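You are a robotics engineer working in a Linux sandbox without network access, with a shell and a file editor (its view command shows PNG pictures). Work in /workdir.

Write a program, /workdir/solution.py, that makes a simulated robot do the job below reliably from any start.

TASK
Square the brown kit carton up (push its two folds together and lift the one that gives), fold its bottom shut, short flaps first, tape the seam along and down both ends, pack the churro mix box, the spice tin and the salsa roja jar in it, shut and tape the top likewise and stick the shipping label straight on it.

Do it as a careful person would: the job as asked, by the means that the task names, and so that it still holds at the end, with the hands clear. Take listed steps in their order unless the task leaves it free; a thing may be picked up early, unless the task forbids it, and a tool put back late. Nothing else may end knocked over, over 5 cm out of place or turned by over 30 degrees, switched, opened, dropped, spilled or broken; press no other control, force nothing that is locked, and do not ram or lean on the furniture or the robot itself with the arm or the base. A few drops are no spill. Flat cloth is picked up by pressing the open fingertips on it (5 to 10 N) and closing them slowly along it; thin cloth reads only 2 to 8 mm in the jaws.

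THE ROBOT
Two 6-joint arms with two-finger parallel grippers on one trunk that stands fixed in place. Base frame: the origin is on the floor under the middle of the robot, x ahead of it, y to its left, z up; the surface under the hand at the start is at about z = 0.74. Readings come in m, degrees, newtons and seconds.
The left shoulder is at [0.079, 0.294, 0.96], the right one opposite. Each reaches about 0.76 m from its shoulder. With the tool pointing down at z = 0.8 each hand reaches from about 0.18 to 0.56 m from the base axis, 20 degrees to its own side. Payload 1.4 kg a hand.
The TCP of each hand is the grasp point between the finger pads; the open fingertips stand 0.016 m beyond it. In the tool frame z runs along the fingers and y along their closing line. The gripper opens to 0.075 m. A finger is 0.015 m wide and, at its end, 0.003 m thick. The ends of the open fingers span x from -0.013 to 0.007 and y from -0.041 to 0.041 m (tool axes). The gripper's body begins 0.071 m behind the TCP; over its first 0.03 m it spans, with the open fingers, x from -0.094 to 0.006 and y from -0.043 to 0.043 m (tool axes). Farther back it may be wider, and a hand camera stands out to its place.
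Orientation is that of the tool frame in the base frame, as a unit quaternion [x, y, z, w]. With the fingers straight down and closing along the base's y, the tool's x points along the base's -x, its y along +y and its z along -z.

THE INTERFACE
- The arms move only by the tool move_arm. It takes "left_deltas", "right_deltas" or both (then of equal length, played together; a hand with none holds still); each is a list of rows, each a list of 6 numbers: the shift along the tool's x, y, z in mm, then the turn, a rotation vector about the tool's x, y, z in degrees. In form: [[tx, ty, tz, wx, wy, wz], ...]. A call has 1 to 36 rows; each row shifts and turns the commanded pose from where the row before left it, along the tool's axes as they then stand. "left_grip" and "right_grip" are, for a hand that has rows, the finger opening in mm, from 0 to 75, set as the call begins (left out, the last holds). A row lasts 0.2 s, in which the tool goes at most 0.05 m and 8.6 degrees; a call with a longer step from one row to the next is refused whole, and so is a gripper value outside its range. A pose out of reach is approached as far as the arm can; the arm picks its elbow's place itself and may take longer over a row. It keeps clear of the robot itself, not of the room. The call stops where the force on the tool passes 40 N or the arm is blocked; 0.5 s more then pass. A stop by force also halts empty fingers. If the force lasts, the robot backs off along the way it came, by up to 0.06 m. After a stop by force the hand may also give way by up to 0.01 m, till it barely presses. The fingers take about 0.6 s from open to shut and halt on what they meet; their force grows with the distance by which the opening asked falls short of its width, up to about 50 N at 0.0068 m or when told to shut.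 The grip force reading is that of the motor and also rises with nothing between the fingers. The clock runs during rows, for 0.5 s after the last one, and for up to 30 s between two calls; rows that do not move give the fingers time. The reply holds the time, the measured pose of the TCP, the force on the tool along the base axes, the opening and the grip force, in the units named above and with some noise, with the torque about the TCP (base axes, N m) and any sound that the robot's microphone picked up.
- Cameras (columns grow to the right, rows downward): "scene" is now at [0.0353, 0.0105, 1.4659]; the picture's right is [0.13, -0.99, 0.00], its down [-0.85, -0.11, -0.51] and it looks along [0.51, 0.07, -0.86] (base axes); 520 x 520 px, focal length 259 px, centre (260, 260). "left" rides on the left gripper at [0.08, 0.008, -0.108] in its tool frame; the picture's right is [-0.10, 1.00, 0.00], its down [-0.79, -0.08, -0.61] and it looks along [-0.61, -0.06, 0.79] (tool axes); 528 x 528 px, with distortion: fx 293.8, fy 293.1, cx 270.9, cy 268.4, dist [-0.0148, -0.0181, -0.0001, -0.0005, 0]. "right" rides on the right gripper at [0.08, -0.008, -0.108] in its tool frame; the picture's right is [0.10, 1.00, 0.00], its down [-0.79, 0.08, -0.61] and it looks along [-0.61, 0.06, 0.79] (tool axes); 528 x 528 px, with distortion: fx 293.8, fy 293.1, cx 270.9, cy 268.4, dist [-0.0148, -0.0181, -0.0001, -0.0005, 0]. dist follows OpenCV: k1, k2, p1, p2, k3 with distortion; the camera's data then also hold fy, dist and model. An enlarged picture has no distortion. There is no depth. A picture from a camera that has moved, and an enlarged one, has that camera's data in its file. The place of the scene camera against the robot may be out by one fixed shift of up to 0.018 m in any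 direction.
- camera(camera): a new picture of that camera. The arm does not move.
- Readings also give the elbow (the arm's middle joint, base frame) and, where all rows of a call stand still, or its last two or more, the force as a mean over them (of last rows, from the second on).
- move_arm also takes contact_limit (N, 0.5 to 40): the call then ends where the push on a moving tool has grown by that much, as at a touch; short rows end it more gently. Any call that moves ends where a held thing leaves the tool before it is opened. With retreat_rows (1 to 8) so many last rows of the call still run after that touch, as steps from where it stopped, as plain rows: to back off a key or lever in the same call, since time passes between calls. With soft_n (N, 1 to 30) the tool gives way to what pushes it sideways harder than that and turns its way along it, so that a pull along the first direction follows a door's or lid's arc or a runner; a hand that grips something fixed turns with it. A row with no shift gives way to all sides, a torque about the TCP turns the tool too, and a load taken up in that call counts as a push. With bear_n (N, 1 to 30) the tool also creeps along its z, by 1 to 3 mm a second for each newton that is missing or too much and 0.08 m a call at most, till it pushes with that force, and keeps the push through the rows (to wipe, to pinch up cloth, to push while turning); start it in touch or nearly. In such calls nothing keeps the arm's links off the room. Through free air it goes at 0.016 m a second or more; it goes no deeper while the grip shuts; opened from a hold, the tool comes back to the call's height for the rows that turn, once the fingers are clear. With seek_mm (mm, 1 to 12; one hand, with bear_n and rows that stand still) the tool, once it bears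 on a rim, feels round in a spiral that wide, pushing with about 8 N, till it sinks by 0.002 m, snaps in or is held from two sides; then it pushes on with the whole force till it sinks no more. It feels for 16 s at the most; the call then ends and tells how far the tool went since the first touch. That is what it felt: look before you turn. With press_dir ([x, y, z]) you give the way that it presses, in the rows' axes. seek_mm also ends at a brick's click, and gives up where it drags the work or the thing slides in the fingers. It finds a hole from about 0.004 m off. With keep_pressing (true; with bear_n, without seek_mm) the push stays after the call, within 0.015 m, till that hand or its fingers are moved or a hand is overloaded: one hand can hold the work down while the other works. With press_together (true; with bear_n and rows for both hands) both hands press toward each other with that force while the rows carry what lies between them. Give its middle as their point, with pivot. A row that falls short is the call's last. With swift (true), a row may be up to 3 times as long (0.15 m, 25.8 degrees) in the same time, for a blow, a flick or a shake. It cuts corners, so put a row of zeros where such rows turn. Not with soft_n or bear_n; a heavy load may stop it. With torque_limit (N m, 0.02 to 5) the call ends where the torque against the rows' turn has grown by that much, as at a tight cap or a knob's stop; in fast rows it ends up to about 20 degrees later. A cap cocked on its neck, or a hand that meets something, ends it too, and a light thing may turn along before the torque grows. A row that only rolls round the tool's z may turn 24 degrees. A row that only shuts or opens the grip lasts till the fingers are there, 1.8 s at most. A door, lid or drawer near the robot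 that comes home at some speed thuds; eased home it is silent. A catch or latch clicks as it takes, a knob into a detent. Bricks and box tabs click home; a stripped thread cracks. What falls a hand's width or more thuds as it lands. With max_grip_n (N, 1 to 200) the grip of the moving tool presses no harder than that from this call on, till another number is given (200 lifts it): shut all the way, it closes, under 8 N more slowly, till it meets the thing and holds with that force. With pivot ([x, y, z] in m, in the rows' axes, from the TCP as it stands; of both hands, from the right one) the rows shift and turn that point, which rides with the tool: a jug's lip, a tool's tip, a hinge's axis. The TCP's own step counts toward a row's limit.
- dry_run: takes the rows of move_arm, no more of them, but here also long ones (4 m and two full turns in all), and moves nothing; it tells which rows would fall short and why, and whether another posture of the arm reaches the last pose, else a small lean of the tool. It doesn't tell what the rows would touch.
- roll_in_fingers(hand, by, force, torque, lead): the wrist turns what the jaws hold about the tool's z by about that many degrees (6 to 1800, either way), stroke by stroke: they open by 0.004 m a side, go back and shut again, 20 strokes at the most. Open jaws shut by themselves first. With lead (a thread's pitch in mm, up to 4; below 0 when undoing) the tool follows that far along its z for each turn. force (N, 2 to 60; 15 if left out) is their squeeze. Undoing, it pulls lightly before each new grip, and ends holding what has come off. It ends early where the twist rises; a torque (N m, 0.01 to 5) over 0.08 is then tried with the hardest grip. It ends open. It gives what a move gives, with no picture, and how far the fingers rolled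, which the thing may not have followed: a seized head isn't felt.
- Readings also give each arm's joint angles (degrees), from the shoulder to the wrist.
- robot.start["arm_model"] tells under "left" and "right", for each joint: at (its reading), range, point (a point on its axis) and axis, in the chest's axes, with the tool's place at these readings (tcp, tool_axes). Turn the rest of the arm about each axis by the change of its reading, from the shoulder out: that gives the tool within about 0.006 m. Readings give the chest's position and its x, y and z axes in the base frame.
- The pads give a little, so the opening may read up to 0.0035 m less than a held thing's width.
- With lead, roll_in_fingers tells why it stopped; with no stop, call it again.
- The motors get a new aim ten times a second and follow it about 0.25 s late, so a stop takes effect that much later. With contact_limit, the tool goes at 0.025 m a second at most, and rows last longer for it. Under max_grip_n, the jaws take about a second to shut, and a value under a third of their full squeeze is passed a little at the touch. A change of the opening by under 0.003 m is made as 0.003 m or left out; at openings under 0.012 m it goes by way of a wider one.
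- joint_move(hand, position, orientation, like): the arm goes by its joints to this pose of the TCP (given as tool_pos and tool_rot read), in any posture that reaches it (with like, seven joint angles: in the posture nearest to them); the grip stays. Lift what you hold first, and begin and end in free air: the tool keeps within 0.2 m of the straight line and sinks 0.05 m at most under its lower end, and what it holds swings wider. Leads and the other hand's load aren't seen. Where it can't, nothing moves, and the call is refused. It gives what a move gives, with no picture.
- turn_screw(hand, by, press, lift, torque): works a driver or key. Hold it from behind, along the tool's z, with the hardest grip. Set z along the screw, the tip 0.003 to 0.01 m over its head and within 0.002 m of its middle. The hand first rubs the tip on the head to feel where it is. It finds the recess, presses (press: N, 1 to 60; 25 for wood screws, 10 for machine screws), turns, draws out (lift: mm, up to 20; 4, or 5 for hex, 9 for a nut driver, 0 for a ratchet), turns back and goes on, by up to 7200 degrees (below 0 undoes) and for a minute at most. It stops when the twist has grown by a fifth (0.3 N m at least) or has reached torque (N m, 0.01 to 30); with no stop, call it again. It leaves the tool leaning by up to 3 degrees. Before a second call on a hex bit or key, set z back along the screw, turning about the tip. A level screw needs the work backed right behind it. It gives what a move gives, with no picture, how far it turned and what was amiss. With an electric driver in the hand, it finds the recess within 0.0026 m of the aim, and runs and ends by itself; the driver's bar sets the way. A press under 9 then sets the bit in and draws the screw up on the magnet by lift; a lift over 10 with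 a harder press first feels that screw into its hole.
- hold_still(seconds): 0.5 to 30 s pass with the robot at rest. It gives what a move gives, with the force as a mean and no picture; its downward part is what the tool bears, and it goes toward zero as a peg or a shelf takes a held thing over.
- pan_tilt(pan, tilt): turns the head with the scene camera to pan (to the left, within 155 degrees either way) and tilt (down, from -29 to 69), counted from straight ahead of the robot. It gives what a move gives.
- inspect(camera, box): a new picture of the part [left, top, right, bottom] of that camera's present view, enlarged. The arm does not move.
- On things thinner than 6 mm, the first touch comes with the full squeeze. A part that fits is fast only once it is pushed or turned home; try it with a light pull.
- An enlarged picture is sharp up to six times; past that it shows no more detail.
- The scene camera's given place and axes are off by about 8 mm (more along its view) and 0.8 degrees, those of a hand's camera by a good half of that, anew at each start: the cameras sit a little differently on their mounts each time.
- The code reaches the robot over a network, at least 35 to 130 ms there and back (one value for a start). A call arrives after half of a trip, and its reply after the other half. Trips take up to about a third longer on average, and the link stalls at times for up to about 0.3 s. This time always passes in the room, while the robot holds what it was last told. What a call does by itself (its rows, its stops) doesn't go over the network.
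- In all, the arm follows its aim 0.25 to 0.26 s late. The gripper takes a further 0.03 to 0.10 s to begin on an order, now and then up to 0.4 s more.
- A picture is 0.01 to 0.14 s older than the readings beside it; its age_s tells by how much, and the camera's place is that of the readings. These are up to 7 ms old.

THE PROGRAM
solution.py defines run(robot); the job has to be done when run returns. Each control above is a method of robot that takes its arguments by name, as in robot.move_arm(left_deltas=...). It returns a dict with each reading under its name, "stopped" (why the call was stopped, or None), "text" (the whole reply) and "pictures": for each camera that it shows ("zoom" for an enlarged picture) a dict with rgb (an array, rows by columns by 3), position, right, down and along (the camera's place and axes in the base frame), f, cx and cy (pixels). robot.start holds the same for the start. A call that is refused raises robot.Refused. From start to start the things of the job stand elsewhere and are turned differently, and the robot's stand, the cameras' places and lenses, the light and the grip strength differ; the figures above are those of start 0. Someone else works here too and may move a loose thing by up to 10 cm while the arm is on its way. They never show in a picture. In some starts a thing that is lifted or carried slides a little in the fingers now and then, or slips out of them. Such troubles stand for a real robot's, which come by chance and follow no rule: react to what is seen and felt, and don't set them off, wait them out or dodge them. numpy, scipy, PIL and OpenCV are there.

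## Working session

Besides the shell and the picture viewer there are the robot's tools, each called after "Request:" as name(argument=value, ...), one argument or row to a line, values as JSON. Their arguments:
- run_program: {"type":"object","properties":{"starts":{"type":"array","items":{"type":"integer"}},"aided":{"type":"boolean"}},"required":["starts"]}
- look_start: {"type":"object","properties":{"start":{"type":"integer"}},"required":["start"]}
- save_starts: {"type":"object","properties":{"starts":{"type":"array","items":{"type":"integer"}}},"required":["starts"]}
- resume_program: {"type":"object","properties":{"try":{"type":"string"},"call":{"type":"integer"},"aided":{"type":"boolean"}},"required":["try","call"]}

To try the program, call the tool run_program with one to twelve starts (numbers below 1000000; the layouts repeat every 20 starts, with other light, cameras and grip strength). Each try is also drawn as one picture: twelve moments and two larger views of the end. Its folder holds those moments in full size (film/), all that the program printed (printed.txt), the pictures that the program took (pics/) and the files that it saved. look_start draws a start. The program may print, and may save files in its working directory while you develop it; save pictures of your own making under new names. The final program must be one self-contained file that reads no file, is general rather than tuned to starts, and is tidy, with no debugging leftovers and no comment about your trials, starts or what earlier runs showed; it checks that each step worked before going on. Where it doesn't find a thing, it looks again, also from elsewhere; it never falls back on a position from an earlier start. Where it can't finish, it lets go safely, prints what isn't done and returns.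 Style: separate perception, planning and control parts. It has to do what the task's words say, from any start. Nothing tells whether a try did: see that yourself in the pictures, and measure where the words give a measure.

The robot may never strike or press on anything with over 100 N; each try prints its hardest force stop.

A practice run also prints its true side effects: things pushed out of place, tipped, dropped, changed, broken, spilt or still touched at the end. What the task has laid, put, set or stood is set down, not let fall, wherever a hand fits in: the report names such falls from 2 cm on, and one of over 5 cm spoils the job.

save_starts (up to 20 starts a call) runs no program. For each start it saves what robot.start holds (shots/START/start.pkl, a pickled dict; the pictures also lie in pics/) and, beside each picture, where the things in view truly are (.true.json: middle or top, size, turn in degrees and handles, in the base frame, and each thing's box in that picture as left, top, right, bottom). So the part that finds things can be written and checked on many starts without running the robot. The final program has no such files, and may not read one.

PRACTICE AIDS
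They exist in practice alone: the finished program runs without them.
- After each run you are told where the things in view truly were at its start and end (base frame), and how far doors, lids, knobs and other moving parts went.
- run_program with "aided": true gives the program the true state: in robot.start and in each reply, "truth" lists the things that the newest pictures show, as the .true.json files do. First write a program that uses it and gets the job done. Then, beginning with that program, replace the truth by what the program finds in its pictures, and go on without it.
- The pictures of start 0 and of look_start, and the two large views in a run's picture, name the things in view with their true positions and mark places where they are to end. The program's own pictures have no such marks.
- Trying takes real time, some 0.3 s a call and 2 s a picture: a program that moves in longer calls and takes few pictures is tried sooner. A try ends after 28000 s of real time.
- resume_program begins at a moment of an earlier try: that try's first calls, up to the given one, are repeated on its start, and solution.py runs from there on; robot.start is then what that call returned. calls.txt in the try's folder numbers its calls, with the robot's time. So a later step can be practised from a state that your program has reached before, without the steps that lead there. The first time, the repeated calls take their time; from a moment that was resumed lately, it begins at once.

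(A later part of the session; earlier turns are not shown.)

```bash
cd /workdir; cat src/54_carton.py
```

```text
# ======================================================================================
# Planning: strokes on the carton
# ======================================================================================

SKID = .006  # so far open, the right hand's lower finger rides on the table and the upper one meets the fold
FOLD_TIPS = {LEFT: fingertip(0, -1), RIGHT: fingertip(SKID, 1)}
SQUEEZE, CARTON_WEIGHT = 10., .9


def poses_of(aims):
    return np.array([aim.T for aim in aims])


def fold_aim(carton, hand, style, along, up, force=(0, 0), lean=51):
    """A fingertip at a place in the carton's cross-section."""
    tilt, skew = style
    R = rot(Z, skew) @ rot(X, tilt) @ frame(SIDE[hand] * sin(lean) * X - cos(lean) * Z, -Y)
    return Aim(carton.ground @ placed(R, FOLD_TIPS[hand], np.array([along, 0, up])),
               carton.ground[:3, :3] @ [force[0], 0, force[1]], FOLD_TIPS[hand])


def raising(carton, styles, corner, push, slack=0.):
    """Both hands on the two folds at this corner angle, pushed toward each other."""
    fold = np.array([LENGTH / 2, BOARD]) + (BREADTH + slack) * np.array([cos(corner), sin(corner)])
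    force = push * unit(fold + [LENGTH / 2, 0])
    lean = np.interp(corner, [50, 100], [51, 62])
    return {LEFT: fold_aim(carton, LEFT, styles[LEFT], -LENGTH / 2 - slack, .002, (force[0], -3), lean),
            RIGHT: fold_aim(carton, RIGHT, styles[RIGHT], *fold, -force)}


def skidding(carton, styles, off, up, push=0., press=0.):
    """Both hands beside the folds of the flat carton."""
    return {LEFT: fold_aim(carton, LEFT, styles[LEFT], -LENGTH / 2 - off, .002 + up, (push, -press)),
            RIGHT: fold_aim(carton, RIGHT, styles[RIGHT], LENGTH / 2 + BREADTH + off, .007 + up, (-push, -press))}


def squaring_strokes(carton, styles):
    steps = [skidding(carton, styles, .02, up) for up in (.04, 0)] + [raising(carton, styles, c, 0) for c in (30, 70, 100, 135)]
    return {hand: poses_of([step[hand] for step in steps]) for hand in HANDS}


def plan_squaring(places, table, solids):
    """For each place of the flat carton: each hand's tilt and skew for squaring it there, and a score."""
    styles = {LEFT: [(tilt, skew) for tilt in (0, 10, 20) for skew in (-15, 0, 15)], RIGHT: [(0, skew) for skew in (-25, -12, 0)]}
    origin = Carton((0, 0, 0), corner=FLAT)
    strokes = {hand: np.array([squaring_strokes(origin, dict.fromkeys(HANDS, style))[hand] for style in styles[hand]])
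               for hand in HANDS}
    dislikes = {hand: np.abs(np.array(styles[hand]) - [10 * (hand == LEFT), 0]).sum(1) / 100 for hand in HANDS}
    outline = edge_points(origin.faces())
    for place in places:
        T = planar(*place, 0)
        room = clearance(apply(T, outline), 0, solids[1:])
        if min(apply(T, [[-.14, 0, 0], [.29, 0, 0]])[:, 0]) < table[0] + .04 or room < .001:
            yield None, -9
        else:
            scores = {hand: graded(merit(hand, T @ strokes[hand], hand_balls(0), solids, .005), dislikes[hand]) for hand in HANDS}
            yield ({hand: styles[hand][scores[hand].argmax()] for hand in HANDS},
                   sum(score.max() for score in scores.values()) - 40 * max(.016 - room, 0))


def attitudes(directions, rolls=range(0, 360, 30)):
    return np.array([frame(z, Z + .01 * Y) @ rot(Z, roll) for z in directions for roll in rolls])


def cone(axis, angles):
    """Directions at these angles from an axis."""
    axes = frame(axis, np.array([.3, .5, .8]))
    return [axes @ (sin(a) * heading(b) + cos(a) * Z) for a in angles for b in np.arange(0, 360, min(360, 15 / (sin(a) + .01)))]


def touching(hand, strokes, boards, solids, width=0., spare=0.):
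    """The merit of strokes (n, steps, 4, 4) in which only the tips may touch each step's boards, or come within the spare distance."""
    balls = hand_balls(width)
    merits = merit(hand, strokes, balls, solids, .012)
    away = np.linalg.norm(balls[:, None, :3] - [fingertip(width, finger) for finger in (-1, 1)], axis=-1).min(1)
    body = np.c_[balls[:, :3], balls[:, 3] + np.minimum(.08 * away - .002, .004)][away > .012]
    for k, step in enumerate(boards):
        keep = merits > 0
        middles, radii = arm_balls(hand, inverse(hand, strokes[keep, k])[0], body)
        merits[keep] = np.minimum(merits[keep], (clearance(middles, radii, step) + .005 - spare) / (.008 + spare))
    return merits


def at_tips(axes, points, tip=fingertip()):
    """Tool poses (n, steps, 4, 4) with axes (n, steps or 1, 3, 3) that have the tip at the points (steps, 3)."""
    axes = np.broadcast_to(axes, (len(axes), len(points), 3, 3))
    poses = np.broadcast_to(np.eye(4), axes.shape[:2] + (4, 4)).copy()
    poses[..., :3, :3], poses[..., :3, 3] = axes, points - axes @ tip
    return poses


def approached(strokes, shifts, steps=(0,)):
    """Strokes (n, steps, 4, 4) followed by the poses from which they are begun or to which they are left."""
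    extra = strokes[:, steps].copy()
    extra[..., :3, 3] += shifts
    return np.concatenate([strokes, extra], 1)


def graded(merits, dislikes):
    return np.where(merits > 0, merits - dislikes, -9)


def pick(strokes, merits, dislikes):
    scores = graded(merits, dislikes)
    return strokes[scores.argmax()], scores.max()


def strained(hand, poses, forces):
    """The joint angles that are commanded for the fingertips to exert the forces, and the share of each that they then exert."""
    q = inverse(hand, poses)[0]
    yielding, share = straining(hand, q, fingertip(), forces)
    return q + yielding, share


STRAINED_SLACK = .012  # the robot keeps the commanded postures apart as well, but they need less room


def pick_pair(strokes, scores, balls, enough=.03, forces=None):
    """The best stroke of each hand among those in which the two arms keep apart, step by step."""
    best, bodies = {}, {}
    for hand in HANDS:
        usable = np.flatnonzero(scores[hand] > -9)
        if not len(usable):
            return None, -9
        poses = strokes[hand][usable]
        q = np.stack([inverse(hand, poses)[0]] + ([strained(hand, poses, forces[hand][usable])[0]] if forces else []), 1)
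        middles, radii = arm_balls(hand, q, balls[hand])
        intrusion = (radii - SIDE[hand] * middles[..., 1]).max(-1).mean((1, 2))
        chosen = np.union1d(*(np.argsort(weight * intrusion - scores[hand][usable])[:12] for weight in (0, 25)))
        best[hand], bodies[hand] = usable[chosen], (middles[chosen], radii)
    slack = STRAINED_SLACK * np.arange(1 + bool(forces))
    room = np.array([(apart((middles, bodies[LEFT][1]), bodies[RIGHT]).min(-1) + slack).min(-1) for middles in bodies[LEFT][0]])
    joint = graded(np.minimum(1.5 * room / enough - .5, 1), 1 - (scores[LEFT][best[LEFT], None] + scores[RIGHT][best[RIGHT]]) / 2)
    chosen = np.unravel_index(joint.argmax(), joint.shape)
    return {hand: strokes[hand][best[hand][k]] for hand, k in zip(HANDS, chosen)}, joint.max()


PAD_SLANTS = [(0, 0)] + [(r * cos(a), r * sin(a)) for r in (7, 14) for a in range(0, 360, 45)]  # up to here the rubber meets a board
BARE_SLANTS = [(r * cos(a), r * sin(a)) for r in (28, 42, 55) for a in range(0, 360, 45)]


def slanted(normal, slants, rolls=range(0, 360, 30)):
    """Tool axes that lean from a board's inward normal by these angles toward the tool's x and y, and how far they lean."""
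    leans = np.array([turn([y, -x, 0]) for x, y in slants])
    return (attitudes([normal], rolls)[:, None] @ leans).reshape(-1, 3, 3), np.tile(np.linalg.norm(slants, axis=1), len(rolls))


def sliding_way(flat, goal, solids):
    """The places through which the flat carton comes to the goal, on a bow where that takes it round something."""
    outline = edge_points(flat.but(place=(0, 0, 0)).faces())
    shares = np.linspace(0, 1, 9)[:, None]

    def way(bow):
        return flat.place + shares * (goal - flat.place) + 4 * shares * (1 - shares) * bow

    def score(bow):
        room = clearance(np.array([apply(planar(*place, 0), outline) for place in way(bow)[1:-1]]), 0, solids[1:])
        return np.minimum(room, .02).sum() - np.abs(bow) @ [.1, .1, .0003]

    return way(max(np.array(list(itertools.product((0, -.02, -.04), (0, -.03), (0, 6)))), key=score))[::2]


def plan_sliding(start, goal, table, solids):
    """Fingertips pressed on the flat carton along its way, and their opening: both hands steer it, or else the right one draws it."""
    path = np.array([planar(*place, TABLE) for place in sliding_way(start, goal.place, solids)])

    def presses(hand, alongs, slants, width):
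        axes, leans = slanted(-Z, slants)
        spots = np.array([(x, y, .009 + .02 * max(x, 0)) for x in alongs for y in (0, -.035, -.075)])
        strokes = np.concatenate([path @ at_tips(axes[:, None], spot[None]) for spot in spots])
        merits = merit(hand, approached(strokes, .03 * Z), hand_balls(width), solids, .012) * (strokes[..., 0, 3].min(1) > table[0] + .03)
        return strokes, graded(merits, np.tile(leans / 50, len(spots)) + np.repeat(3 * np.abs(spots - [alongs[0], 0, 0]).sum(1), len(axes)))

    if abs(goal.place[2] - start.place[2]) > 5:
        strokes, scores = {}, {}
        for hand, alongs in ((LEFT, (-.06, -.085, -.02)), (RIGHT, (.17, .22))):
            strokes[hand], scores[hand] = presses(hand, alongs, PAD_SLANTS, 0)
        poses, score = pick_pair(strokes, scores, dict.fromkeys(HANDS, hand_balls(0)))
        if score > -9:
            return (poses, 0), score
    strokes, scores = presses(RIGHT, (.075, .03, .12), [(0, 0), (8, 0), (15, 0), (-12, 0)], OPEN)
    return ({RIGHT: strokes[scores.argmax()]}, OPEN), scores.max()


def turning_path(start, goal, angle, lift):
    """Poses of the carton as it is lifted, rolled about its length and set down."""
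    corners = apply(inv(start.T), start.faces().reshape(-1, 3))
    path = [start.T]
    for t in np.linspace(0, 1, 2 + max(1, abs(angle) // 22)):
        place = start.place + (goal.place - start.place) * t
        middle = start.T[:3, 3] + (goal.T[:3, 3] - start.T[:3, 3]) * t
        R = rot(Z, place[2] - start.place[2]) @ start.T[:3, :3] @ rot(X, angle * t)
        path.append(pose([*middle[:2], TABLE + lift - (corners @ R[2]).min()], R))
    return np.array(path + [pose(goal.T[:3, 3], path[-1][:3, :3])])


LEADING_GAP = .07  # of the fingers round a flap


def plan_flap_grip(carton, end, wall, path, bends, solids):
    """A hand that holds a flap, bent out by these angles along the carton's path: its poses, then those to come from and to leave to."""
    side = rot(Y, 180 - 90 * WALLS.index(wall))
    crease = side @ ([0, end * LONG_HINGE, (BREADTH + BOARD) / 2] if wall in LONG else [0, end * SHORT_HINGE, (LENGTH + BOARD) / 2])
    flaps = path @ np.array([pose(crease, side @ rot(X, end * bend)) for bend in bends])
    styles = np.array(list(itertools.product((0, -.022, .022, -.04, .04), (.042, .053, .064), range(-60, 61, 10), (-1, 1))))
    grips = np.array([pose([along, end * out, 0], rot(Z, lean) @ frame(-end * Y, sign * X)) for along, out, lean, sign in styles])
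    balls = hand_balls(LEADING_GAP)
    flap = solid(np.eye(4), [LENGTH if wall in LONG else BREADTH, 2 * FLAP, 0])
    fitting = clearance(np.array([apply(grip, balls[:, :3]) for grip in grips]), balls[:, 3], [flap]) > .007
    styles, grips = styles[fitting], grips[fitting]
    strokes = approached(flaps @ grips[:, None], .06 * end * np.array([path[0, :3, 1], flaps[-1, :3, 1]]), (0, -1))
    others = sheets(np.delete(carton.faces(), 4 + 2 * WALLS.index(wall) + (end > 0), 0))
    boards = [[(T @ inv(carton.T) @ board, half) for board, half in others] for T in (*path, path[0], path[-1])]
    plans = []
    for hand in HANDS:
        merits = np.minimum(*(touching(hand, strokes[:, steps], [boards[k] for k in steps], solids, width, .01)
                              for steps, width in (([0, -3, -2, -1], LEADING_GAP), (range(1, len(path) - 1), BOARD))))
        crossing = np.maximum(-SIDE[hand] * apply_all(strokes[:, 0], -.2 * Z)[:, 1], 0)
        poses, score = pick(strokes, merits, np.abs(styles - [0, .042, 0, 0]) @ [6, 8, .003, 0] + 4 * crossing + .3 * (wall in SHORT))
        plans.append(((hand, poses), score))
    return max(plans, key=lambda plan: plan[1])


def plan_leading(start, goal, solids):
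    """Sliding the carton by one of the flaps that stand out."""
    path = turning_path(start, goal, 0, .002)
    if start.stance == LYING:
        flaps = itertools.product([-1] * (not start.base) + [1] * bool(start.long.max() < 20), ("back", *SHORT))
    else:
        flaps = [(1, wall) for wall, angle in zip(LONG, start.long) if angle < 20]
    return max((plan_flap_grip(start, *flap, path, np.zeros(len(path)), solids) for flap in flaps),
               key=lambda plan: plan[1], default=(None, -9))


STANDING = np.array([(0, 0, 0), (20, 3, .004), (40, 0, .016), (60, 4, .018), (78, 7, .012), (78, 7, 0), (90, -4, 0)])  # roll, flap's bend, lift
FIRST_BENDS = (18, 0), (26, 4), (34, 10)  # of the flap as it is taken, and how much of that stays


def plan_standing(lying, goal, solids):
    """Rolling the carton up by the upper flap of its near end; its far lower edge is set down first."""
    corners = apply(inv(lying.T), lying.faces().reshape(-1, 3))
    edge = np.array([0, corners[:, 1].max(), -FLANK])
    upright = pose(goal.T[:3, 3], goal.ground[:3, :3] @ rot(X, -90))
    path = []
    for roll, _, lift in STANDING:
        t = min(roll / STANDING[-2, 0], 1)
        R = rot(Z, t * (goal.place[2] - lying.place[2])) @ lying.T[:3, :3] @ rot(X, -roll)
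        path.append(placed(R, edge, apply(lying.T, edge) * (1 - t) + apply(upright, edge) * t + lift * Z))
    for bend, lasting in FIRST_BENDS:
        plan, score = plan_flap_grip(lying, -1, "back", np.array(path), np.r_[bend, STANDING[1:, 1] + lasting], solids)
        if score > -9:
            return plan, score - .6 * (lasting > 0) - .07 * lasting
    return plan, score


TURNING_GAPS = .07, .055, .04  # of the left fingers


def plan_turning(start, goal, angle, solids):
    """For a carton with a shut end: the left hand's two fingertips turn it, the right hand's one is its pivot."""
    path = turning_path(start, goal, angle, .015 if angle else .003)
    ends = {hand: apply_all(path, -SIDE[hand] * END * X) for hand in HANDS}
    boards = [[solid(T, [2 * END, .25, 2 * FLANK])] for T in path]
    styles = np.array(list(itertools.product([-14, -7, 0, 6, 12] + [-45, -30, 28, 40] * (not angle), range(0, 360, 15))))
    grips = np.array([rot(X, roll) @ frame(X, Z) @ rot(Y, skew) for skew, roll in styles])
    left = at_tips(path[:, :3, :3] @ grips[:, None], ends[LEFT])
    outward = .025 * path[[0, -1], :3, 0]
    picks = [(*pick(left, touching(LEFT, approached(left, -outward, (0, -1)), boards, solids, width),
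                    np.abs(styles[:, 0]) / 70 + 15 * (TURNING_GAPS[0] - width)), width) for width in TURNING_GAPS]
    left, left_score, width = max(picks, key=lambda found: found[1])
    yaws = np.array([rot(Z, azimuth(T[:3, 0])) for T in path])
    axes, leans = slanted(-X, PAD_SLANTS + BARE_SLANTS)
    right = at_tips(yaws @ axes[:, None], ends[RIGHT])
    right, right_score = pick(right, touching(RIGHT, approached(right, outward, (0, -1)), boards, solids), leans / 100)
    return ({LEFT: left, RIGHT: right}, path[:, :3, 0], width), min(left_score, right_score)


def on_flap(carton, wall, angle, radius, along=0.):
    """A point on the outside of an upper flap that is folded in by the angle, and the way to push it."""
    out = {"left": -X, "right": X, "front": Y, "back": -Y}[wall]
    hinge = out * LENGTH / 2 + (SHORT_HINGE - LONG_HINGE) * Z if wall in SHORT else out * BREADTH / 2
    normal = out * cos(angle) + Z * sin(angle)
    point = hinge + radius * (Z * cos(angle) - out * sin(angle)) + BOARD * normal + along * (Y if wall in SHORT else X)
    return apply(carton.lid, point), -carton.lid[:3, :3] @ normal


def against_flap(carton, wall, steps, axes, along):
    """For shut fingers with axes (n, steps or 1, 3, 3) that just touch a flap at each angle and radius: the strokes, the flap's
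    normals, how far the tips stay off it because its edge meets the fingers' side, and the ways in which they push."""
    points, normals = map(np.array, zip(*(on_flap(carton, wall, angle, radius, along) for angle, radius in steps)))
    radial = np.array([on_flap(carton, wall, angle, radius + 1, along)[0] for angle, radius in steps]) - points
    strokes = at_tips(axes, points)
    out, ahead = (np.einsum("nsij,si->nsj", strokes[..., :3, :3], axis) @ (finger_edges(0) - fingertip()).T for axis in (radial, normals))
    off, more = (np.where(out < reach - np.array(steps)[:, 1:], ahead, 0).max(-1) for reach in (FLAP, FLAP + .01))
    strokes[..., :3, 3] -= off[..., None] * normals
    return strokes, normals, off, unit(.01 * normals - (more - off)[..., None] * radial)


CREASED = 27  # the angle at which a short flap rests after its creasing


def plan_creasing(carton, wall, solids):
    """Bending a flap in between the jaws, which unlike a push cannot set a loose carton askew."""
    plans = []
    for deepest in (54, 50, 45):
        bends = -np.array([0, .33 * deepest, .66 * deepest, deepest, CREASED])
        plan, score = plan_flap_grip(carton, 1, wall, np.array([carton.T] * len(bends)), bends, solids)
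        plans.append((plan, score + (deepest - 47) / 10 * (score > -9)))
    return max(plans, key=lambda plan: plan[1])


def plan_overbending(carton, solids):
    """Each hand bends its creased short flap far past level with its shut fingers, which may lie along it at last."""
    steps = [(0, .058), (30, .058), (58, .056), (85, .052), (108, .052), (128, .055), (152, .058)]
    boards = [sheets(carton.but(short=max(angle, CREASED)).faces()) for angle, _ in steps[:-2]]
    boards += 2 * [sheets(carton.faces()[[0, 2, 5, 9]])]
    styles = np.array(list(itertools.product(range(0, 24, 4), (-20, -10, 0, 10, 20), (-20, -10, 0, 10, 20))))
    strokes, scores, pushes = {}, {}, {}
    for hand in HANDS:
        axes = np.array([carton.lid[:3, :3] @ rot(X, roll) @ rot(Y, -SIDE[hand] * lean) @ frame(-Z, heading(yaw - 90))
                         for lean, yaw, roll in styles])
        strokes[hand], pushes[hand], off, _ = against_flap(carton, hand, steps, axes[:, None], -.036)
        passing = clearance(*arm_balls(hand, inverse(hand, strokes[hand][:, -2])[0], hand_balls(0)), sheets(carton.faces()[[5]]))
        merits = np.minimum(touching(hand, strokes[hand], boards, solids), passing / .015)
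        scores[hand] = graded(merits, np.abs(styles - [8, 0, 0]) @ [.01, .005, .008] + 60 * np.maximum(off[:, -1] - .004, 0))
    poses, score = pick_pair(strokes, scores, dict.fromkeys(HANDS, hand_balls(0)), .02)
    return (poses, pushes), score


ALONG_SEAM = {LEFT: -.055, RIGHT: .015}  # where each hand works on the long flaps
PLOUGHING = 0, 18, 36, 54, 66, 78, 90  # the angles through which a long flap is folded
RADII = {LEFT: (.06, .056, .054, .055, .056, .055, .053), RIGHT: (.06, .056, .054, .052, .053, .054, .052)}  # of the fingertips meanwhile
STRAYING = {LEFT: (4, 4, 4, 4, 4, 3, 2), RIGHT: (4, 4, 4, 3, 1.6, 1.5, 1.3)}  # the most force with which they keep to these
GRIPPING_GAP, HOLDING_GAP = .06, .042  # of the left fingers round the near flap, and on both flaps
PINNING, BACKING = 19., 4.5  # the forces that hold the flaps down, and the carton against a push
SPREADING = 10, 11, 13, PINNING
SPRUNG = 50  # the angle to which a shut long flap springs back


def ploughs(carton, hand, axes):
    """Strokes, with the poses to come from, in which the shut fingers' side bears steeply on a long flap's edge; and their pushes."""
    strokes, _, _, pushes = against_flap(carton, LONG[hand == LEFT], list(zip(PLOUGHING, RADII[hand])), axes, ALONG_SEAM[hand])
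    return approached(strokes, -.025 * pushes[:, :1]), pushes


def plan_long_flaps(carton, solids):
    """The right hand ploughs the far flap down while the left grips the near one, and pins it while the left ploughs the near one
    down, twists on the spot and spreads its fingers over both."""
    R, count = carton.lid[:3, :3], len(PLOUGHING)

    def boards(far, near):
        return sheets(carton.but(short=90, long=np.minimum([far, near], 90)).faces())

    def awkward(pushes, best, span):
        return np.abs(np.degrees(np.arcsin(-pushes[:, :3, 2])) - best).max(1) / span

    def weak(hand, poses):
        return 5 * (1 - strained(hand, poses, -PINNING * Z)[1])

    def steady(strokes, *forces):
        return np.broadcast_to(forces, (len(strokes), len(forces), 3))

    pins = attitudes(cone(unit([-.5, .1, -1]), (0, 12, 24)), range(0, 360, 20))
    axes = np.concatenate([R @ np.array([rot(X, roll * share) for share in (1, 1, 1, 1, .8, .3, 0)]) @ pins[:, None] for roll in (15, 30, 36, 42)])
    right, pushes = ploughs(carton, RIGHT, axes)
    usable = awkward(pushes, 58, 15) < 1
    right, pushes = right[usable], pushes[usable]
    merits = touching(RIGHT, right, [boards(angle + 25, 0) for angle in PLOUGHING] + [boards(0, 0)], solids)
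    swinging = sheets([carton.but(long=angle).faces()[9] for angle in (30, 45)])
    passing = clearance(*arm_balls(RIGHT, inverse(RIGHT, right[:, count - 1])[0], hand_balls(0)), swinging)
    merits = np.minimum(merits, (passing - .014) / .018)
    scores = {RIGHT: graded(merits, awkward(pushes, 58, 15) + 1 + right[:, count - 1, 2, 2] + weak(RIGHT, right[:, count - 1]))}
    forces = {RIGHT: np.concatenate([10 * pushes, steady(right, 0 * Z, *[R @ [0, -BACKING, -PINNING]] * count, *[-PINNING * Z] * 5)], 1)}

    styles = np.array(list(itertools.product((10, 20, 28, 36, 45), (-10, 0, 10, 20), (-60, -90), (0, 10, 20))))
    leans = np.array([rot(Y, -lean) @ frame(-Z, -X) for lean in styles[:, 0]])
    holds = np.array([rot(Z, yaw) for yaw in styles[:, 1]]) @ leans

    def twisted(share, least=0):
        return np.array([R @ rot(X, max(roll * share, least)) @ hold @ rot(Z, twist * share) for hold, (_, _, twist, roll) in zip(holds, styles)])[:, None]

    left, pushes = ploughs(carton, LEFT, twisted(1))
    grip, normal = on_flap(carton, "back", 0, .048, ALONG_SEAM[LEFT])
    spot = on_flap(carton, "back", 90, RADII[LEFT][-1], ALONG_SEAM[LEFT])[0][None]
    left = np.concatenate([left, at_tips(twisted(.5, 8), spot), at_tips(twisted(0, 8), spot),
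                           *(at_tips(twisted(0, roll), spot, fingertip(HOLDING_GAP, -1)) for roll in (8, 0)),
                           approached(at_tips(R @ leans[:, None], grip[None] + BOARD / 2 * normal, 0 * Z), .055 * Z)], 1)
    merits = touching(LEFT, left, [boards(90, angle + 25) for angle in PLOUGHING], solids)
    scores[LEFT] = graded(merits, awkward(pushes, 50, 30) + np.abs(styles[:, :2] - [20, 0]) @ [.01, .005] + weak(LEFT, left[:, count + 4]))
    forces[LEFT] = np.concatenate([steady(left, *[R @ [0, BACKING, -4]] * (count + 1)), 10 * pushes, steady(left, 0 * Z, *np.outer(SPREADING, -Z))], 1)
    steps = {LEFT: [-2] * (count + 1) + [*range(count + 5)], RIGHT: [*range(count + 1)] + [count - 1] * (count + 5)}
    poses, score = pick_pair({LEFT: left[:, steps[LEFT]], RIGHT: right[:, steps[RIGHT]]}, scores,
                             {LEFT: hand_balls(HOLDING_GAP + .01), RIGHT: hand_balls(0)}, .02, forces)
    if poses is None:
        return None, score
    strokes = {LEFT: poses[LEFT][count + 1:-4], RIGHT: poses[RIGHT][:count + 1]}
    pushes = {hand: ploughs(carton, hand, strokes[hand][None, :count, :3, :3])[1][0] for hand in HANDS}
    return (poses[LEFT][0], strokes, pushes, poses[LEFT][-4:]), score


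def gun_pose(roller, way, elevation):
    """The upright gun with its roller at a point; at elevation 0 the handle leads along the way."""
    u = -(way * cos(elevation) + Z * sin(elevation))
    v = Z * cos(elevation) - way * sin(elevation)
    return placed(np.c_[u, v, np.cross(u, v)], ROLLER, roller)


BEND = np.pi / 2 * ROLLER_RADIUS  # the roller's way round an edge
BRINK, TAIL = END + BEND + .012, END + BEND + .052  # where the tape is pressed on a wall, from above down
FIRST_WALL, LAST_WALLS = 112, (2, 10, 18, 26)  # the gun's elevation on the right wall, and the choices on the left one
TAPE_WAY = [[(-TAIL, FIRST_WALL), (-BRINK, FIRST_WALL)], [(-END + .016, 100), (-.06, 95), (-.02, 92)],
            [(-.02, 92), (.018, 68), (.055, 40), (END - .022, 6)]]  # places and elevations up to the left wall
CUTTING = [(TAIL + .015, 40, .008), (TAIL + .015, 65, .02), (TAIL + .015, 65, .05)]
TAPING_GRASP = gun_grasp(1, -2)
LAYING, HOLDING = 6.5, np.array([-2.5, 0, -17])  # the forces with which tape is rolled on, and the carton held against that


def on_seam(carton, along, elevation, off=0.):
    """The gun with its roller on the tape's way, counted from the middle toward the left end, and the way to press."""
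    past = abs(along) - END
    angle = 90 * np.clip(past / BEND, 0, 1)
    normal = -np.sign(along) * sin(angle) * X + cos(angle) * Z
    touch = np.array([-np.clip(along, -END, END), 0, BOARD - max(past - BEND, 0)])
    roller = apply(carton.lid, touch + (ROLLER_RADIUS + off) * normal)
    return gun_pose(roller, -carton.lid[:3, 0], elevation), -carton.lid[:3, :3] @ normal


def plan_taping(carton, solids):
    """The gun's elevation on the left wall, and the left hand's hold on the top meanwhile."""
    axes = attitudes(cone(-Z, (0, 15, 28, 40, 50)))
    spots = np.array(list(itertools.product((-.08, -.045, 0), (-.05, 0, .04), [BOARD])))
    holds = np.concatenate([at_tips(axes[:, None], apply(carton.lid, [spot])) for spot in spots])
    merits = touching(LEFT, approached(holds, .03 * Z), [sheets(carton.but(short=90, long=90).faces())], solids)
    holds, spots, merits = holds[merits > 0, 0], spots.repeat(len(axes), 0)[merits > 0], merits[merits > 0]
    force, bare = carton.lid[:3, :3] @ HOLDING, hand_balls(gripped_width(GUN))
    commanded, share = strained(LEFT, holds, force)
    lefts = [arm_balls(LEFT, q, hand_balls(0)) for q in (inverse(LEFT, holds)[0], commanded)]
    dislikes = 1.2 * (1 + holds[:, 2, 2]) + 2 * np.abs(spots[:, 1]) + 3 * (1 - share)
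    plans = []
    for last in LAST_WALLS * bool(len(holds)):
        steps = [on_seam(carton, along, last, off) for along, off in ((END + BEND, .02), (BRINK, 0), (TAIL + .012, 0))]
        q, margin = inverse(RIGHT, np.array([gun @ TAPING_GRASP for gun, _ in steps]))
        pressing = q + straining(RIGHT, q, apply(inv(TAPING_GRASP), ROLLER), (LAYING + 1) * steps[-1][1])[0]
        rights = arm_balls(RIGHT, q, np.vstack([bare, thing_balls(GUN, inv(TAPING_GRASP))])), arm_balls(RIGHT, np.vstack([q, pressing]), bare)
        own = min(clearance(*rights[1], PLATFORM).min() / .015, (margin.min() - 2) / 8, 1)
        if own > 0:
            room = np.min([apart(left, (middle, radii)) for left, (middles, radii) in zip(lefts, rights) for middle in middles], 0)
            hold, score = pick(holds, np.minimum(np.minimum(merits, own), (room - .012) / .022), dislikes)
            plans.append(((last, Aim(hold, force)), score))
    return max(plans, key=lambda plan: plan[1], default=(None, -9))


def tapability(carton, solids):
    """Positive where both arms can shut and tape the carton, even if it turns a little meanwhile."""
    cartons = [carton.but(place=carton.place + [0, 0, yaw]) for yaw in (-4, 2)]
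    guns = [on_seam(turned, *step)[0] for turned in cartons for step in (*sum(TAPE_WAY, []), *CUTTING)]
    return min((inverse(RIGHT, guns @ TAPING_GRASP)[1].min() - 3) / 10, *(plan_taping(turned, solids)[1] + .2 for turned in cartons),
               plan_long_flaps(carton, solids)[1])
```

```bash
cd /workdir; cat src/20_things.py src/35_find.py
```

```text
# ======================================================================================
# The things of the job
# ======================================================================================

TABLE = .74

# Carton frame: origin in the middle, x along the seam, y toward the top flaps, z toward the back wall.
LENGTH, BREADTH, BOARD, FLAP = .22, .15, .0037, .075
LONG_HINGE, SHORT_HINGE = .0507, .047
END = LENGTH / 2 + BOARD
FLANK = BREADTH / 2 + BOARD
LID = LONG_HINGE + BOARD
WALLS = "front", "right", "back", "left"


def carton_panels(corner=90., folds=None):
    """Outer faces (n, 4, 3) of the four walls, then the flaps; folds maps (end, wall) to a flap's angle."""
    slant = BREADTH / 2 * np.array([cos(corner), 0, sin(corner)])
    posts = [-LENGTH / 2 * X - slant, LENGTH / 2 * X - slant, LENGTH / 2 * X + slant, -LENGTH / 2 * X + slant]
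    walls, flaps = [], []
    for k, wall in enumerate(WALLS):
        along = unit(posts[(k + 1) % 4] - posts[k])
        out = np.cross(Y, along)
        a, b = posts[k], posts[(k + 1) % 4]
        hinge = (SHORT_HINGE if k % 2 else LONG_HINGE) * Y
        walls.append(np.array([a - hinge, b - hinge, b + hinge, a + hinge]) + BOARD * out)
        a, b = a + .0035 * along, b - .0035 * along
        for end in (-1, 1):
            angle = (folds or {}).get((end, wall), 0)
            reach = FLAP * (end * Y * cos(angle) - out * sin(angle))
            face = BOARD * (out * cos(angle) + end * Y * sin(angle))
            flaps.append(np.array([a, b, b + reach, a + reach]) + end * hinge + face)
    return np.array(walls + flaps)


FLAT = 2.  # the corner angle of the carton as it is delivered
LYING, ON_FLAPS, ON_BOTTOM = "lying", "on its open flaps", "on its shut bottom"
SHORT, LONG = ("left", "right"), ("front", "back")


class Carton:
    """The carton on the table. Lying, its place is that of its front wall; standing, end 1 is whichever is up.

    short and long are the angles of the flaps at end 1, base is that of all flaps at the other end.
    """

    def __init__(self, place, stance=LYING, corner=90., short=0., long=0., base=0.):
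        self.place, self.stance, self.corner = np.array(place, float), stance, corner
        self.short, self.long = np.broadcast_to(short, 2), np.broadcast_to(long, 2)
        self.base = 90. if stance == ON_BOTTOM else base
        self.loose = self.base < 45 and self.long.min() < 45
        self.ground = planar(*place, TABLE)  # x along the seam, to the robot's right
        if stance == LYING:
            self.T = self.ground @ pose(BOARD * Z + BREADTH / 2 * np.array([cos(corner), 0, sin(corner)]))
        else:
            self.T = self.ground @ pose((LID if stance == ON_BOTTOM else LONG_HINGE + FLAP) * Z, rot(X, 90))
        self.lid = planar(*place, self.T[2, 3] + LONG_HINGE)

    def but(self, **changes):
        state = {name: getattr(self, name) for name in ("place", "stance", "corner", "short", "long", "base")}
        return Carton(**{**state, **changes})

    def faces(self):
        folds = {(1, wall): angle for wall, angle in zip(SHORT + LONG, (*self.short, *self.long))}
        folds.update({(-1, wall): self.base for wall in WALLS})
        return apply(self.T, carton_panels(self.corner, folds))

    def off(self, place):
        """How far it is from a place; a degree counts as two millimetres."""
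        return np.linalg.norm((self.place - place) * [1, 1, .002])


def block(size, middle=(0, 0, 0)):
    """The faces of a box."""
    faces = [(0, 1, 3, 2), (4, 5, 7, 6), (0, 1, 5, 4), (2, 3, 7, 6), (0, 2, 6, 4), (1, 3, 7, 5)]
    return (CORNERS * size / 2 + middle)[np.array(faces)]


def drum(radius, height, middle=(0, 0, 0), sides=16):
    """An upright cylinder made of rectangles."""
    rim = np.array([radius * heading(360 * k / sides) for k in range(sides)]) + middle
    a, b, up = rim, np.roll(rim, -1, 0), height / 2 * Z
    lid = np.stack([a, b, np.roll(a, sides // 2, 0), np.roll(b, sides // 2, 0)], 1)[:sides // 2] + up
    return np.concatenate([np.stack([a - up, b - up, b + up, a + up], 1), lid])


BOX, TIN, JAR, GUN, LABEL, LEAFLET = "churro mix box", "spice tin", "salsa roja jar", "tape gun", "label", "leaflet"
GOODS = {BOX: np.array([.105, .052, .038]), TIN: np.array([.08, .05, .032]), JAR: np.array([.054, .054, .041])}

# Gun frame: origin in the middle of the handle, x toward the roller, y toward the roll's side.
ROLLER, ROLLER_RADIUS = np.array([.235, -.035, 0]), .012
HANDLE, ROLL = np.array([.12, .022, .034]), np.array([.132, .026, 0])
HUB, HUB_RADIUS = ROLL + .025 * Z, .036  # the red disc in the roll

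# Label frame: y along the long side; the end at -y overhangs the feeder.
LABEL_SIZE = np.array([.076, .114, 0])
FEEDER_SIZE, FEEDER_MIDDLE = np.array([.12, .118, .075]), np.array([0, .026, -.0375])

LEAFLET_SIZE, LEAFLET_LEAN = (.42, .3), 15

# What each thing looks like (faces in its own frame), and the height of that frame when it rests.
SHAPES = {
    BOX: (block(GOODS[BOX] - .0015), TABLE + .019),
    TIN: (block(GOODS[TIN] - [.002, .002, .005]), TABLE + .016),
    JAR: (drum(.0265, .037, .001 * Z), TABLE + .0205),
    GUN: (np.concatenate([block(np.array([.128, .021, .03]), .007 * X), drum(HUB_RADIUS, 0, HUB)[16:]]), TABLE + .029),
    LABEL: (block(LABEL_SIZE)[4:5], TABLE + .075),
}


def resting(name, x, y, yaw):
    return planar(x, y, yaw, SHAPES[name][1])


def place_of(T):
    return np.array([T[0, 3], T[1, 3], azimuth(T[:3, 0])])


def gripped_width(name, closing=Y):
    return (HANDLE if name == GUN else GOODS[name])[np.abs(closing).argmax()] - .001


def symmetries(name):
    return np.array([planar(0, 0, yaw, 0) for yaw in range(0, 360, {JAR: 30, GUN: 360}.get(name, 180))])


# A lie is a thing's pose counted from its resting pose at the same place.
HULLS = {GUN: np.concatenate([block(HANDLE), drum(.055, .058, ROLL), block([.024, .024, .05], ROLLER)]).reshape(-1, 3),
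         **{name: CORNERS * size / 2 for name, size in GOODS.items()}}
FLAT_LIE = np.eye(4)


def tipped(name, roll, pitch=0.):
    """The lie of a thing on the table that is rolled about its x, and pitched."""
    R = rot(Y, -pitch) @ rot(X, roll)
    return pose((TABLE - SHAPES[name][1] - (HULLS[name] @ R[2]).min()) * Z, R)


def fallen_lies(name):
    return [tipped(name, *angles) for angles in ([(180, 0), (-90, 21), (90, 7)] if name == GUN else [(90, 0)])]


def lie_of(name, T):
    return inv(resting(name, *place_of(T))) @ T


def quarters_rolled(T):
    return round(np.degrees(np.arctan2(T[2, 1], T[2, 2])) / 90)


# ======================================================================================
# Perception: finding the things
# ======================================================================================

COLOURS = {BOX: "teal", TIN: "warm lump", JAR: "warm lump", GUN: "crimson", LABEL: "white"}
TELLTALES = {BOX: ("teal", .06), TIN: ("orange", .055), JAR: ("red", .04), GUN: ("crimson", .05), LABEL: ("white", .08)}


def thing_faces(name, place, lie=FLAT_LIE):
    return apply(resting(name, *place) @ lie, SHAPES[name][0])


def flat_carton_faces(place):
    return Carton(place, corner=FLAT).faces()


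def roll_masked(view, gun):
    """The view without the gun's roll, unless the hub in it faces the camera."""
    if unit(view.T[:3, 3] - apply(gun, HUB)) @ gun[:3, 2] < .3:
        view = copy.copy(view)
        view.clear = view.clear.copy()
        view.hide(apply(gun, [HUB]), [HUB_RADIUS + .008])
    return view


def shown(views, colour, points):
    """The share of a colour at those of the points that are seen."""
    paint, clear = np.concatenate([view.look(colour, points) for view in views], 1)
    return paint @ clear / (clear.sum() + .1 * len(points))


def likeness(views, name, place, lie):
    """Whether what fits the outline of a thing also has the marks that tell it from the others, from 0 to 1."""
    T = resting(name, *place) @ lie
    points = surface_points(thing_faces(name, place, lie)[:6])
    if name == TIN:
        return ramp(shown(views, "orange", points) - 2 * shown(views, "red", points), .1, .2)
    if name == GUN:
        roll = apply(T, surface_points(drum(.05, .05, ROLL)))
        return ramp(shown(views, "crimson", points), .3, .55) * ramp(shown(views, "tape", roll) + shown(views, "crimson", roll), -.1, .8)
    return 1.


def fit_thing(views, name, guess, spread, lie=FLAT_LIE):
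    """The place (x, y, yaw) of a thing near a guess, and how well it fits, from 0 to 1."""
    colour = COLOURS[name]
    if name == GUN:
        views = [roll_masked(view, resting(name, *guess) @ lie) for view in views]
    place, covered = search_place(all_over(views, thing_faces(name, (0, 0, 0), lie)), colour, guess, spread)
    place, share, count = fit_edges(views, lambda v: thing_faces(name, v, lie), colour, place, (.01, .01, 10), (.008, .004))
    return place, share * min(1, count / 12) * ramp(covered, .5, .8)


def gun_guess(views, spot, point, lie):
    """The gun's likeliest place if this point of it lies over the spot."""
    guesses = np.array([(*spot, yaw) - rot(Z, yaw) @ apply(lie, point) * [1, 1, 0] for yaw in range(-180, 180, 10)])
    handle, roll = thing_faces(GUN, (0, 0, 0), lie)[:6], apply(resting(GUN, 0, 0, 0) @ lie, drum(.05, .05, ROLL))
    scores = 2 * coverage(all_over(views, handle), "crimson", guesses)
    return guesses[(scores + sum(coverage(all_over(views, roll), colour, guesses) for colour in ("tape", "crimson"))).argmax()]


def find_thing(views, name, allowed, lie=FLAT_LIE):
    """Looks for a thing wherever allowed(x, y) holds."""
    telltale, size = TELLTALES[name]
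    best = None, 0
    for point in [0 * X] + [HUB] * (name == GUN):
        plan = colour_map(views, telltale, SHAPES[name][1] + apply(lie, point)[2]) * allowed(GRID[..., 0], GRID[..., 1])
        for spot in peaks(plan, size, 3):
            if name == GUN:
                guess, spread = gun_guess(views, spot, point, lie), (.03, .03, 15)
            else:
                guess, spread = (*spot, -90), (.02, .02, 0 if name == JAR and not quarters_rolled(lie) else 90)
            place, fit = fit_thing(views, name, guess, spread, lie)
            best = max(best, (place, fit * likeness(views, name, place, lie) * allowed(*place[:2])), key=lambda found: found[1])
    return best


def find_hub(view, gun):
    """How far the hub of the gun with about this pose lies off, across the line of sight, and how well it fits."""
    disc = apply(gun, drum(HUB_RADIUS, 0, HUB, 24)[24:])
    across = frame(apply(gun, HUB) - view.T[:3, 3], X)[:, :2].T
    rings = apply(gun, [HUB + share * HUB_RADIUS * heading(a) for share in (.5, .85, 1.25) for a in range(0, 360, 15)])
    shifts = np.array(list(itertools.product(np.arange(-.036, .037, .003), repeat=2)))
    paint, clear = view.look("red", rings + (shifts @ across)[:, None])
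    start = shifts[((2 * paint - 1) * clear * np.repeat([1, 1, -1], 24)).sum(1).argmax()]
    middle = apply(gun, HUB)
    values, share, count = fit_edges([view], lambda v: middle + (disc - middle) * v[2] + v[:2] @ across, "red",
                                     [*start, 1], (.01, .01, .01), (.006, .004))
    return values[:2], across, share * min(1, count / 12)


def drooped(held, angle):
    """The gun's pose in the tool frame after it has pivoted between the pads."""
    return pose(0 * Z, rot(Y, -angle)) @ held


def find_droop(view, tool, held):
    """The angle by which the gun has pivoted in the hand that took this view."""
    uv = np.mgrid[4:view.rgb.shape[1]:7, 4:view.rgb.shape[0]:7].reshape(2, -1).T.astype(float)
    uv = uv[sample(view.clear, uv) > .5]
    eye, paint = view.T[:3, 3], sample(view.paint("crimson"), uv)
    targets = eye + view.rays(uv)

    def overlap(angle):
        red, roll = (nearest_hits(eye, targets, apply(tool @ drooped(held, angle), faces))
                     for faces in (SHAPES[GUN][0], drum(.055, .048, ROLL)))
        return paint[red < roll].sum() / (np.maximum(paint, red < roll).sum() + 1)

    return .85 * max(range(-42, 43, 3), key=overlap)


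def find_label_shift(view, label):
    """How far the label with about this pose lies off in a view from close by, and how well it fits."""
    shift, share, count = fit_edges([view], lambda v: apply(label, SHAPES[LABEL][0]) + v, "white", np.zeros(3),
                                    (.006, .006, .008), (.012, .008, .004))
    return shift, share * min(1, count / 12)


def play(carton):
    """The angles of the carton that may differ from what is believed, and by about how much."""
    if carton.corner == FLAT:
        return {}
    if carton.stance == LYING or carton.long.min() > 45:
        return dict(corner=7 if carton.loose else 1.5)
    return dict(corner=4 if carton.loose else 1.5, short=10 if carton.short.min() > 15 else 2, long=2)


def taped_share(views, carton):
    """How much of the seam on the carton's top is seen to be covered by tape."""
    if carton.stance == LYING or carton.long.min() < 80:
        return 0.
    seam = apply(carton.lid, list(itertools.product(np.linspace(-.1, .1, 11), (-.012, 0, .012), [BOARD])))
    return shown(views, "tape", seam)


def fit_carton(views, guess, spread):
    """The carton near a guess and how well it fits."""
    free = play(guess)
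    sizes = [np.size(getattr(guess, name)) for name in free]

    def model(values):
        parts = np.split(values[3:], np.cumsum(sizes)[:-1])
        return guess.but(place=values[:3], **{name: part.squeeze()[()] for name, part in zip(free, parts)})

    values = np.concatenate([guess.place] + [np.ravel(getattr(guess, name)) for name in free])
    stages = [((.012, .03, .06), spread)] if spread[0] > .03 else []
    for depths, spread in stages + [((.004, .01, .02), np.minimum(spread, (.025, .025, 10)))]:
        probes = [around_outline(view, model(values).faces(), values[:3], depths) for view in views]
        values[:3], covered = search_place(probes, "card", values[:3], spread, 4, 300)
    values, share, count = fit_edges(views, lambda v: model(v).faces(), "card", values,
                                     np.r_[.01, .01, 4, np.repeat(list(free.values()), sizes)], (.009, .006, .004))
    carton = guess.but(place=values[:3], corner=model(values).corner)
    return carton, (share * min(1, count / 60) + .3 * taped_share(views, carton)) * ramp(covered, .55, .7)


def find_flat_carton(views):
    plan = colour_map(views, "card", TABLE + .01) * (GRID[..., 1] < .2)
    fits = [fit_carton(views, Carton((x, y + .075, -90), corner=FLAT), (.08, .08, 50)) for x, y in peaks(plan, .25, 2)]
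    return max(fits, key=lambda found: found[1], default=(None, 0))


def find_table(views):
    """The table top's front, left and right edge."""
    wood = colour_map(views, "wood", TABLE) > .5
    rows, columns = np.flatnonzero(wood.sum(1) > .3 / GRID_STEP), np.flatnonzero(wood.sum(0) > .15 / GRID_STEP)
    if not len(rows) or not len(columns):
        raise Failure("the table is not to be seen")
    return GRID[rows[0], 0, 0], GRID[0, columns[-1], 1], GRID[0, columns[0], 1]


def find_leaflet(views, behind):
    """The place of the foot of the leaflet that leans behind the given point; x runs along the foot."""
    xs, half = np.linspace(-1, 1, 25), LEAFLET_SIZE[0] / 2
    sheet = [(x * (half - .005), h * sin(LEAFLET_LEAN), TABLE + h * cos(LEAFLET_LEAN)) for x in xs for h in (.006, .015, .03)]
    table = [(x * half, -d, TABLE) for x in xs for d in (.006, .018)]
    table += [(side * (half + d), y, TABLE) for side in (-1, 1) for d in (.01, .025, .04) for y in (0, .01, .02)]
    wanted = np.arange(len(sheet) + len(table)) < len(sheet)
    probes = [(view, np.array(sheet + table), wanted) for view in views]
    return search_place(probes, "white", (behind[0] + .3, behind[1], -90), (.17, .25, 30), 6, 1500)


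def on_table(table):
    front, left, right = table
    return lambda x, y: (x > front - .02) & (x < front + .55) & (y > right) & (y < left + .02)


def around(T, distance):
    return lambda x, y: np.hypot(x - T[0, 3], y - T[1, 3]) < distance


def whereabouts(name, carton, table):
    """Where a thing is looked for at first: the tape gun right of the carton, the rest left of it."""
    front, left, right = table
    return on_table((front, carton[1], right) if name == GUN else (front, left, carton[1] - .1))
```

```bash
cd /workdir; for s in 23 37 38; do echo == $s; grep -n -B14 -A3 "FAIL" runs/065_start$s/log.txt | grep -B14 -A3 "not where it was" | cut -c1-200 | tail -20; done
```

```text
== 23
71-[303 504s] DONE 6 packing the spice tin
72-[306 510s]  confirm salsa True [419 226 -114] [-9 -5 0]
73-[310 515s]  see whole/pack 0.57 on its sh [371 -98 -80] c87 [0 0 0 0] err [-7 -7 -0] c87 [2 -0 1 -2]
74-[312 522s]  see pack/expect_carton 0.59 on its sh [371 -98 -80] c88 [0 0 0 0] err [-7 -8 -0] c87 [2 -0 1 -2]
75-[318 532s] DONE 7 packing the salsa roja jar
76-[321 539s]  see crease/expect_carton 0.41 on its sh [367 -101 -82] c89 [0 0 0 0] err [-7 -10 -1] c87 [1 -0 1 -1]
77-[328 552s]  see fold_short_flaps/crease 0.55 on its sh [366 -98 -83] c88 [27 0 0 0] err [-7 -8 -1] c87 [1 -0 1 26]
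78-[330 555s]  see crease/expect_carton 0.60 on its sh [365 -98 -83] c87 [27 0 0 0] err [-7 -8 -1] c87 [1 -0 1 26]
79-[337 567s]  see fold_short_flaps/crease 0.60 on its sh [370 -100 -85] c88 [27 27 0 0] err [-6 -8 -1] c87 [1 27 1 26]
80-[340 573s]  see overbend_short_flaps/expect_carton 0.60 on its sh [370 -100 -85] c88 [27 27 0 0] err [-7 -9 -1] c87 [1 27 1 26]
81-[352 591s]  see fold_short_flaps/overbend_short_flaps 0.59 on its sh [370 -100 -85] c89 [90 90 0 0] err [-7 -9 -1] c87 [0 85 0 93]
82-[356 598s]  see lead/expect_carton 0.64 on its sh [369 -98 -85] c88 [90 90 0 0] err [-7 -7 -1] c87 [0 85 0 93]
83-[362 606s]  see shift/lead 0.49 on its sh [446 -135 -85] c88 [90 90 0 0] err [-8 -9 1] c87 [0 85 -0 93]
84-[366 616s]  see shut_long_flaps/expect_carton 0.52 on its sh [473 -110 -70] c88 [90 90 0 0] err [-6 -8 -2] c87 [-2 84 -0 93]
85:[366 616s] FAIL whole/seal/shut_long_flaps/expect_carton the carton is not where it was
86-[371 623s]  see whole/recover 0.62 on its sh [468 -110 -69] c89 [90 90 0 0] err [-11 -8 -1] c87 [-2 84 -0 93]
87-[374 628s]  see lead/expect_carton 0.42 on its sh [472 -109 -70] c87 [90 90 0 0] err [-7 -7 -2] c87 [-2 84 -0 93]
88-[380 636s]  see shift/lead 0.45 on its sh [446 -140 -85] c88 [90 90 0 0] err [-7 -9 0] c87 [-2 84 0 93]
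== 37
70-[266 472s]  see whole/pack 0.72 on its sh [404 -35 -90] c87 [0 0 0 0] err [-4 -7 -1] c87 [1 -0 -1 -0]
71-[268 479s]  see pack/expect_carton 0.61 on its sh [403 -34 -90] c86 [0 0 0 0] err [-4 -7 -1] c87 [1 -0 -1 -0]
72-[274 488s] DONE 7 packing the salsa roja jar
73-[277 501s]  see lead/expect_carton 0.42 on its sh [401 -33 -90] c87 [0 0 0 0] err [-4 -8 -1] c87 [1 -0 -1 -0]
74-[283 509s]  see shift/lead 0.69 on its sh [402 -98 -70] c88 [0 0 0 0] err [-4 -8 -0] c87 [1 -0 -1 -0]
75-[285 512s]  see crease/expect_carton 0.39 on its sh [404 -103 -70] c94 [0 0 0 0] err [-2 -13 0] c87 [1 -0 -1 -0]
76-[292 525s]  see fold_short_flaps/crease 0.56 on its sh [398 -103 -73] c88 [27 0 0 0] err [-3 -8 -0] c87 [1 -0 -1 26]
77-[294 527s]  see crease/expect_carton 0.58 on its sh [397 -101 -73] c87 [27 0 0 0] err [-4 -6 -0] c87 [1 -0 -1 26]
78-[301 539s]  see fold_short_flaps/crease 0.60 on its sh [403 -101 -76] c88 [27 27 0 0] err [-4 -8 -1] c87 [1 27 -1 26]
79-[304 544s]  see overbend_short_flaps/expect_carton 0.57 on its sh [402 -99 -76] c87 [27 27 0 0] err [-5 -5 -1] c87 [1 27 -1 26]
80-[316 561s]  see fold_short_flaps/overbend_short_flaps 0.58 on its sh [403 -102 -76] c88 [90 90 0 0] err [-4 -8 -1] c87 [0 85 -1 92]
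81-[320 568s]  see lead/expect_carton 0.48 on its sh [401 -99 -76] c87 [90 90 0 0] err [-5 -5 -1] c87 [0 85 -1 92]
82-[326 576s]  see shift/lead 0.53 on its sh [444 -136 -85] c88 [90 90 0 0] err [-5 -8 -0] c87 [0 85 -1 91]
83-[329 584s]  see shut_long_flaps/expect_carton 0.54 on its sh [459 -127 -93] c86 [90 90 0 0] err [-5 -6 -1] c87 [-1 85 -1 91]
84:[329 584s] FAIL whole/seal/shut_long_flaps/expect_carton the carton is not where it was
85-[334 591s]  see whole/recover 0.59 on its sh [458 -128 -93] c87 [90 90 0 0] err [-6 -8 -1] c87 [-1 85 -1 91]
86-[337 602s]  see lead/expect_carton 0.59 on its sh [458 -128 -93] c87 [90 90 0 0] err [-6 -8 -1] c87 [-1 85 -1 91]
87-[343 610s]  see shift/lead 0.55 on its sh [440 -137 -87] c87 [90 90 0 0] err [-5 -7 -0] c87 [-1 85 -0 91]
== 38
98-[410 681s]  see pack/expect_carton 0.57 on its sh [413 -34 -89] c88 [0 0 0 0] err [6 -7 -0] c88 [-1 0 0 -1]
99-[416 691s] DONE 7 packing the salsa roja jar
100-[419 704s]  see lead/expect_carton 0.51 on its sh [409 -33 -90] c86 [0 0 0 0] err [5 -8 -1] c88 [-1 0 0 -1]
101-[425 713s]  see shift/lead 0.56 on its sh [410 -158 -74] c87 [0 0 0 0] err [5 -8 -0] c88 [-1 0 1 -1]
102-[427 716s]  see crease/expect_carton 0.50 on its sh [410 -158 -75] c86 [0 0 0 0] err [5 -8 -1] c88 [-1 0 1 -1]
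103-[434 729s]  see fold_short_flaps/crease 0.69 on its sh [413 -169 -76] c88 [27 0 0 0] err [5 -6 -0] c87 [-1 0 1 23]
104-[436 732s]  see crease/expect_carton 0.62 on its sh [412 -170 -77] c87 [27 0 0 0] err [4 -6 -1] c87 [-1 0 1 23]
105-[443 744s]  see fold_short_flaps/crease 0.64 on its sh [422 -177 -78] c87 [27 27 0 0] err [4 -7 -0] c87 [-1 27 1 23]
106-[446 750s]  see overbend_short_flaps/expect_carton 0.21 on its sh [419 -175 -80] c88 [27 27 0 0] err [1 -5 -2] c87 [-1 27 1 23]
107-[455 768s]  see fold_short_flaps/overbend_short_flaps 0.34 on its sh [418 -177 -80] c86 [90 90 0 0] err [0 -7 -2] c87 [-1 85 0 88]
108-[457 772s]  see fold_short_flaps/overbend_short_flaps 0.54 on its sh [421 -178 -79] c87 [90 90 0 0] err [3 -8 -1] c87 [-1 85 0 88]
109-[460 777s]  see lead/expect_carton 0.53 on its sh [422 -177 -78] c88 [90 90 0 0] err [4 -7 -0] c87 [-1 85 0 88]
110-[466 785s]  see shift/lead 0.63 on its sh [461 -140 -87] c87 [90 90 0 0] err [3 -8 -0] c87 [-1 85 0 88]
111-[469 792s]  see shut_long_flaps/expect_carton 0.59 on its sh [500 -138 -90] c87 [90 90 0 0] err [3 -8 -0] c87 [-1 85 0 88]
112:[469 792s] FAIL whole/seal/shut_long_flaps/expect_carton the carton is not where it was
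113-[474 799s]  see whole/recover 0.59 on its sh [501 -138 -90] c88 [90 90 0 0] err [4 -8 -0] c87 [-1 85 0 88]
114-[477 804s]  see lead/expect_carton 0.62 on its sh [501 -138 -90] c87 [90 90 0 0] err [4 -8 -0] c87 [-1 85 0 88]
115-[483 812s]  see shift/lead 0.62 on its sh [460 -143 -87] c87 [90 90 0 0] err [4 -7 -1] c88 [-1 85 0 88]
```

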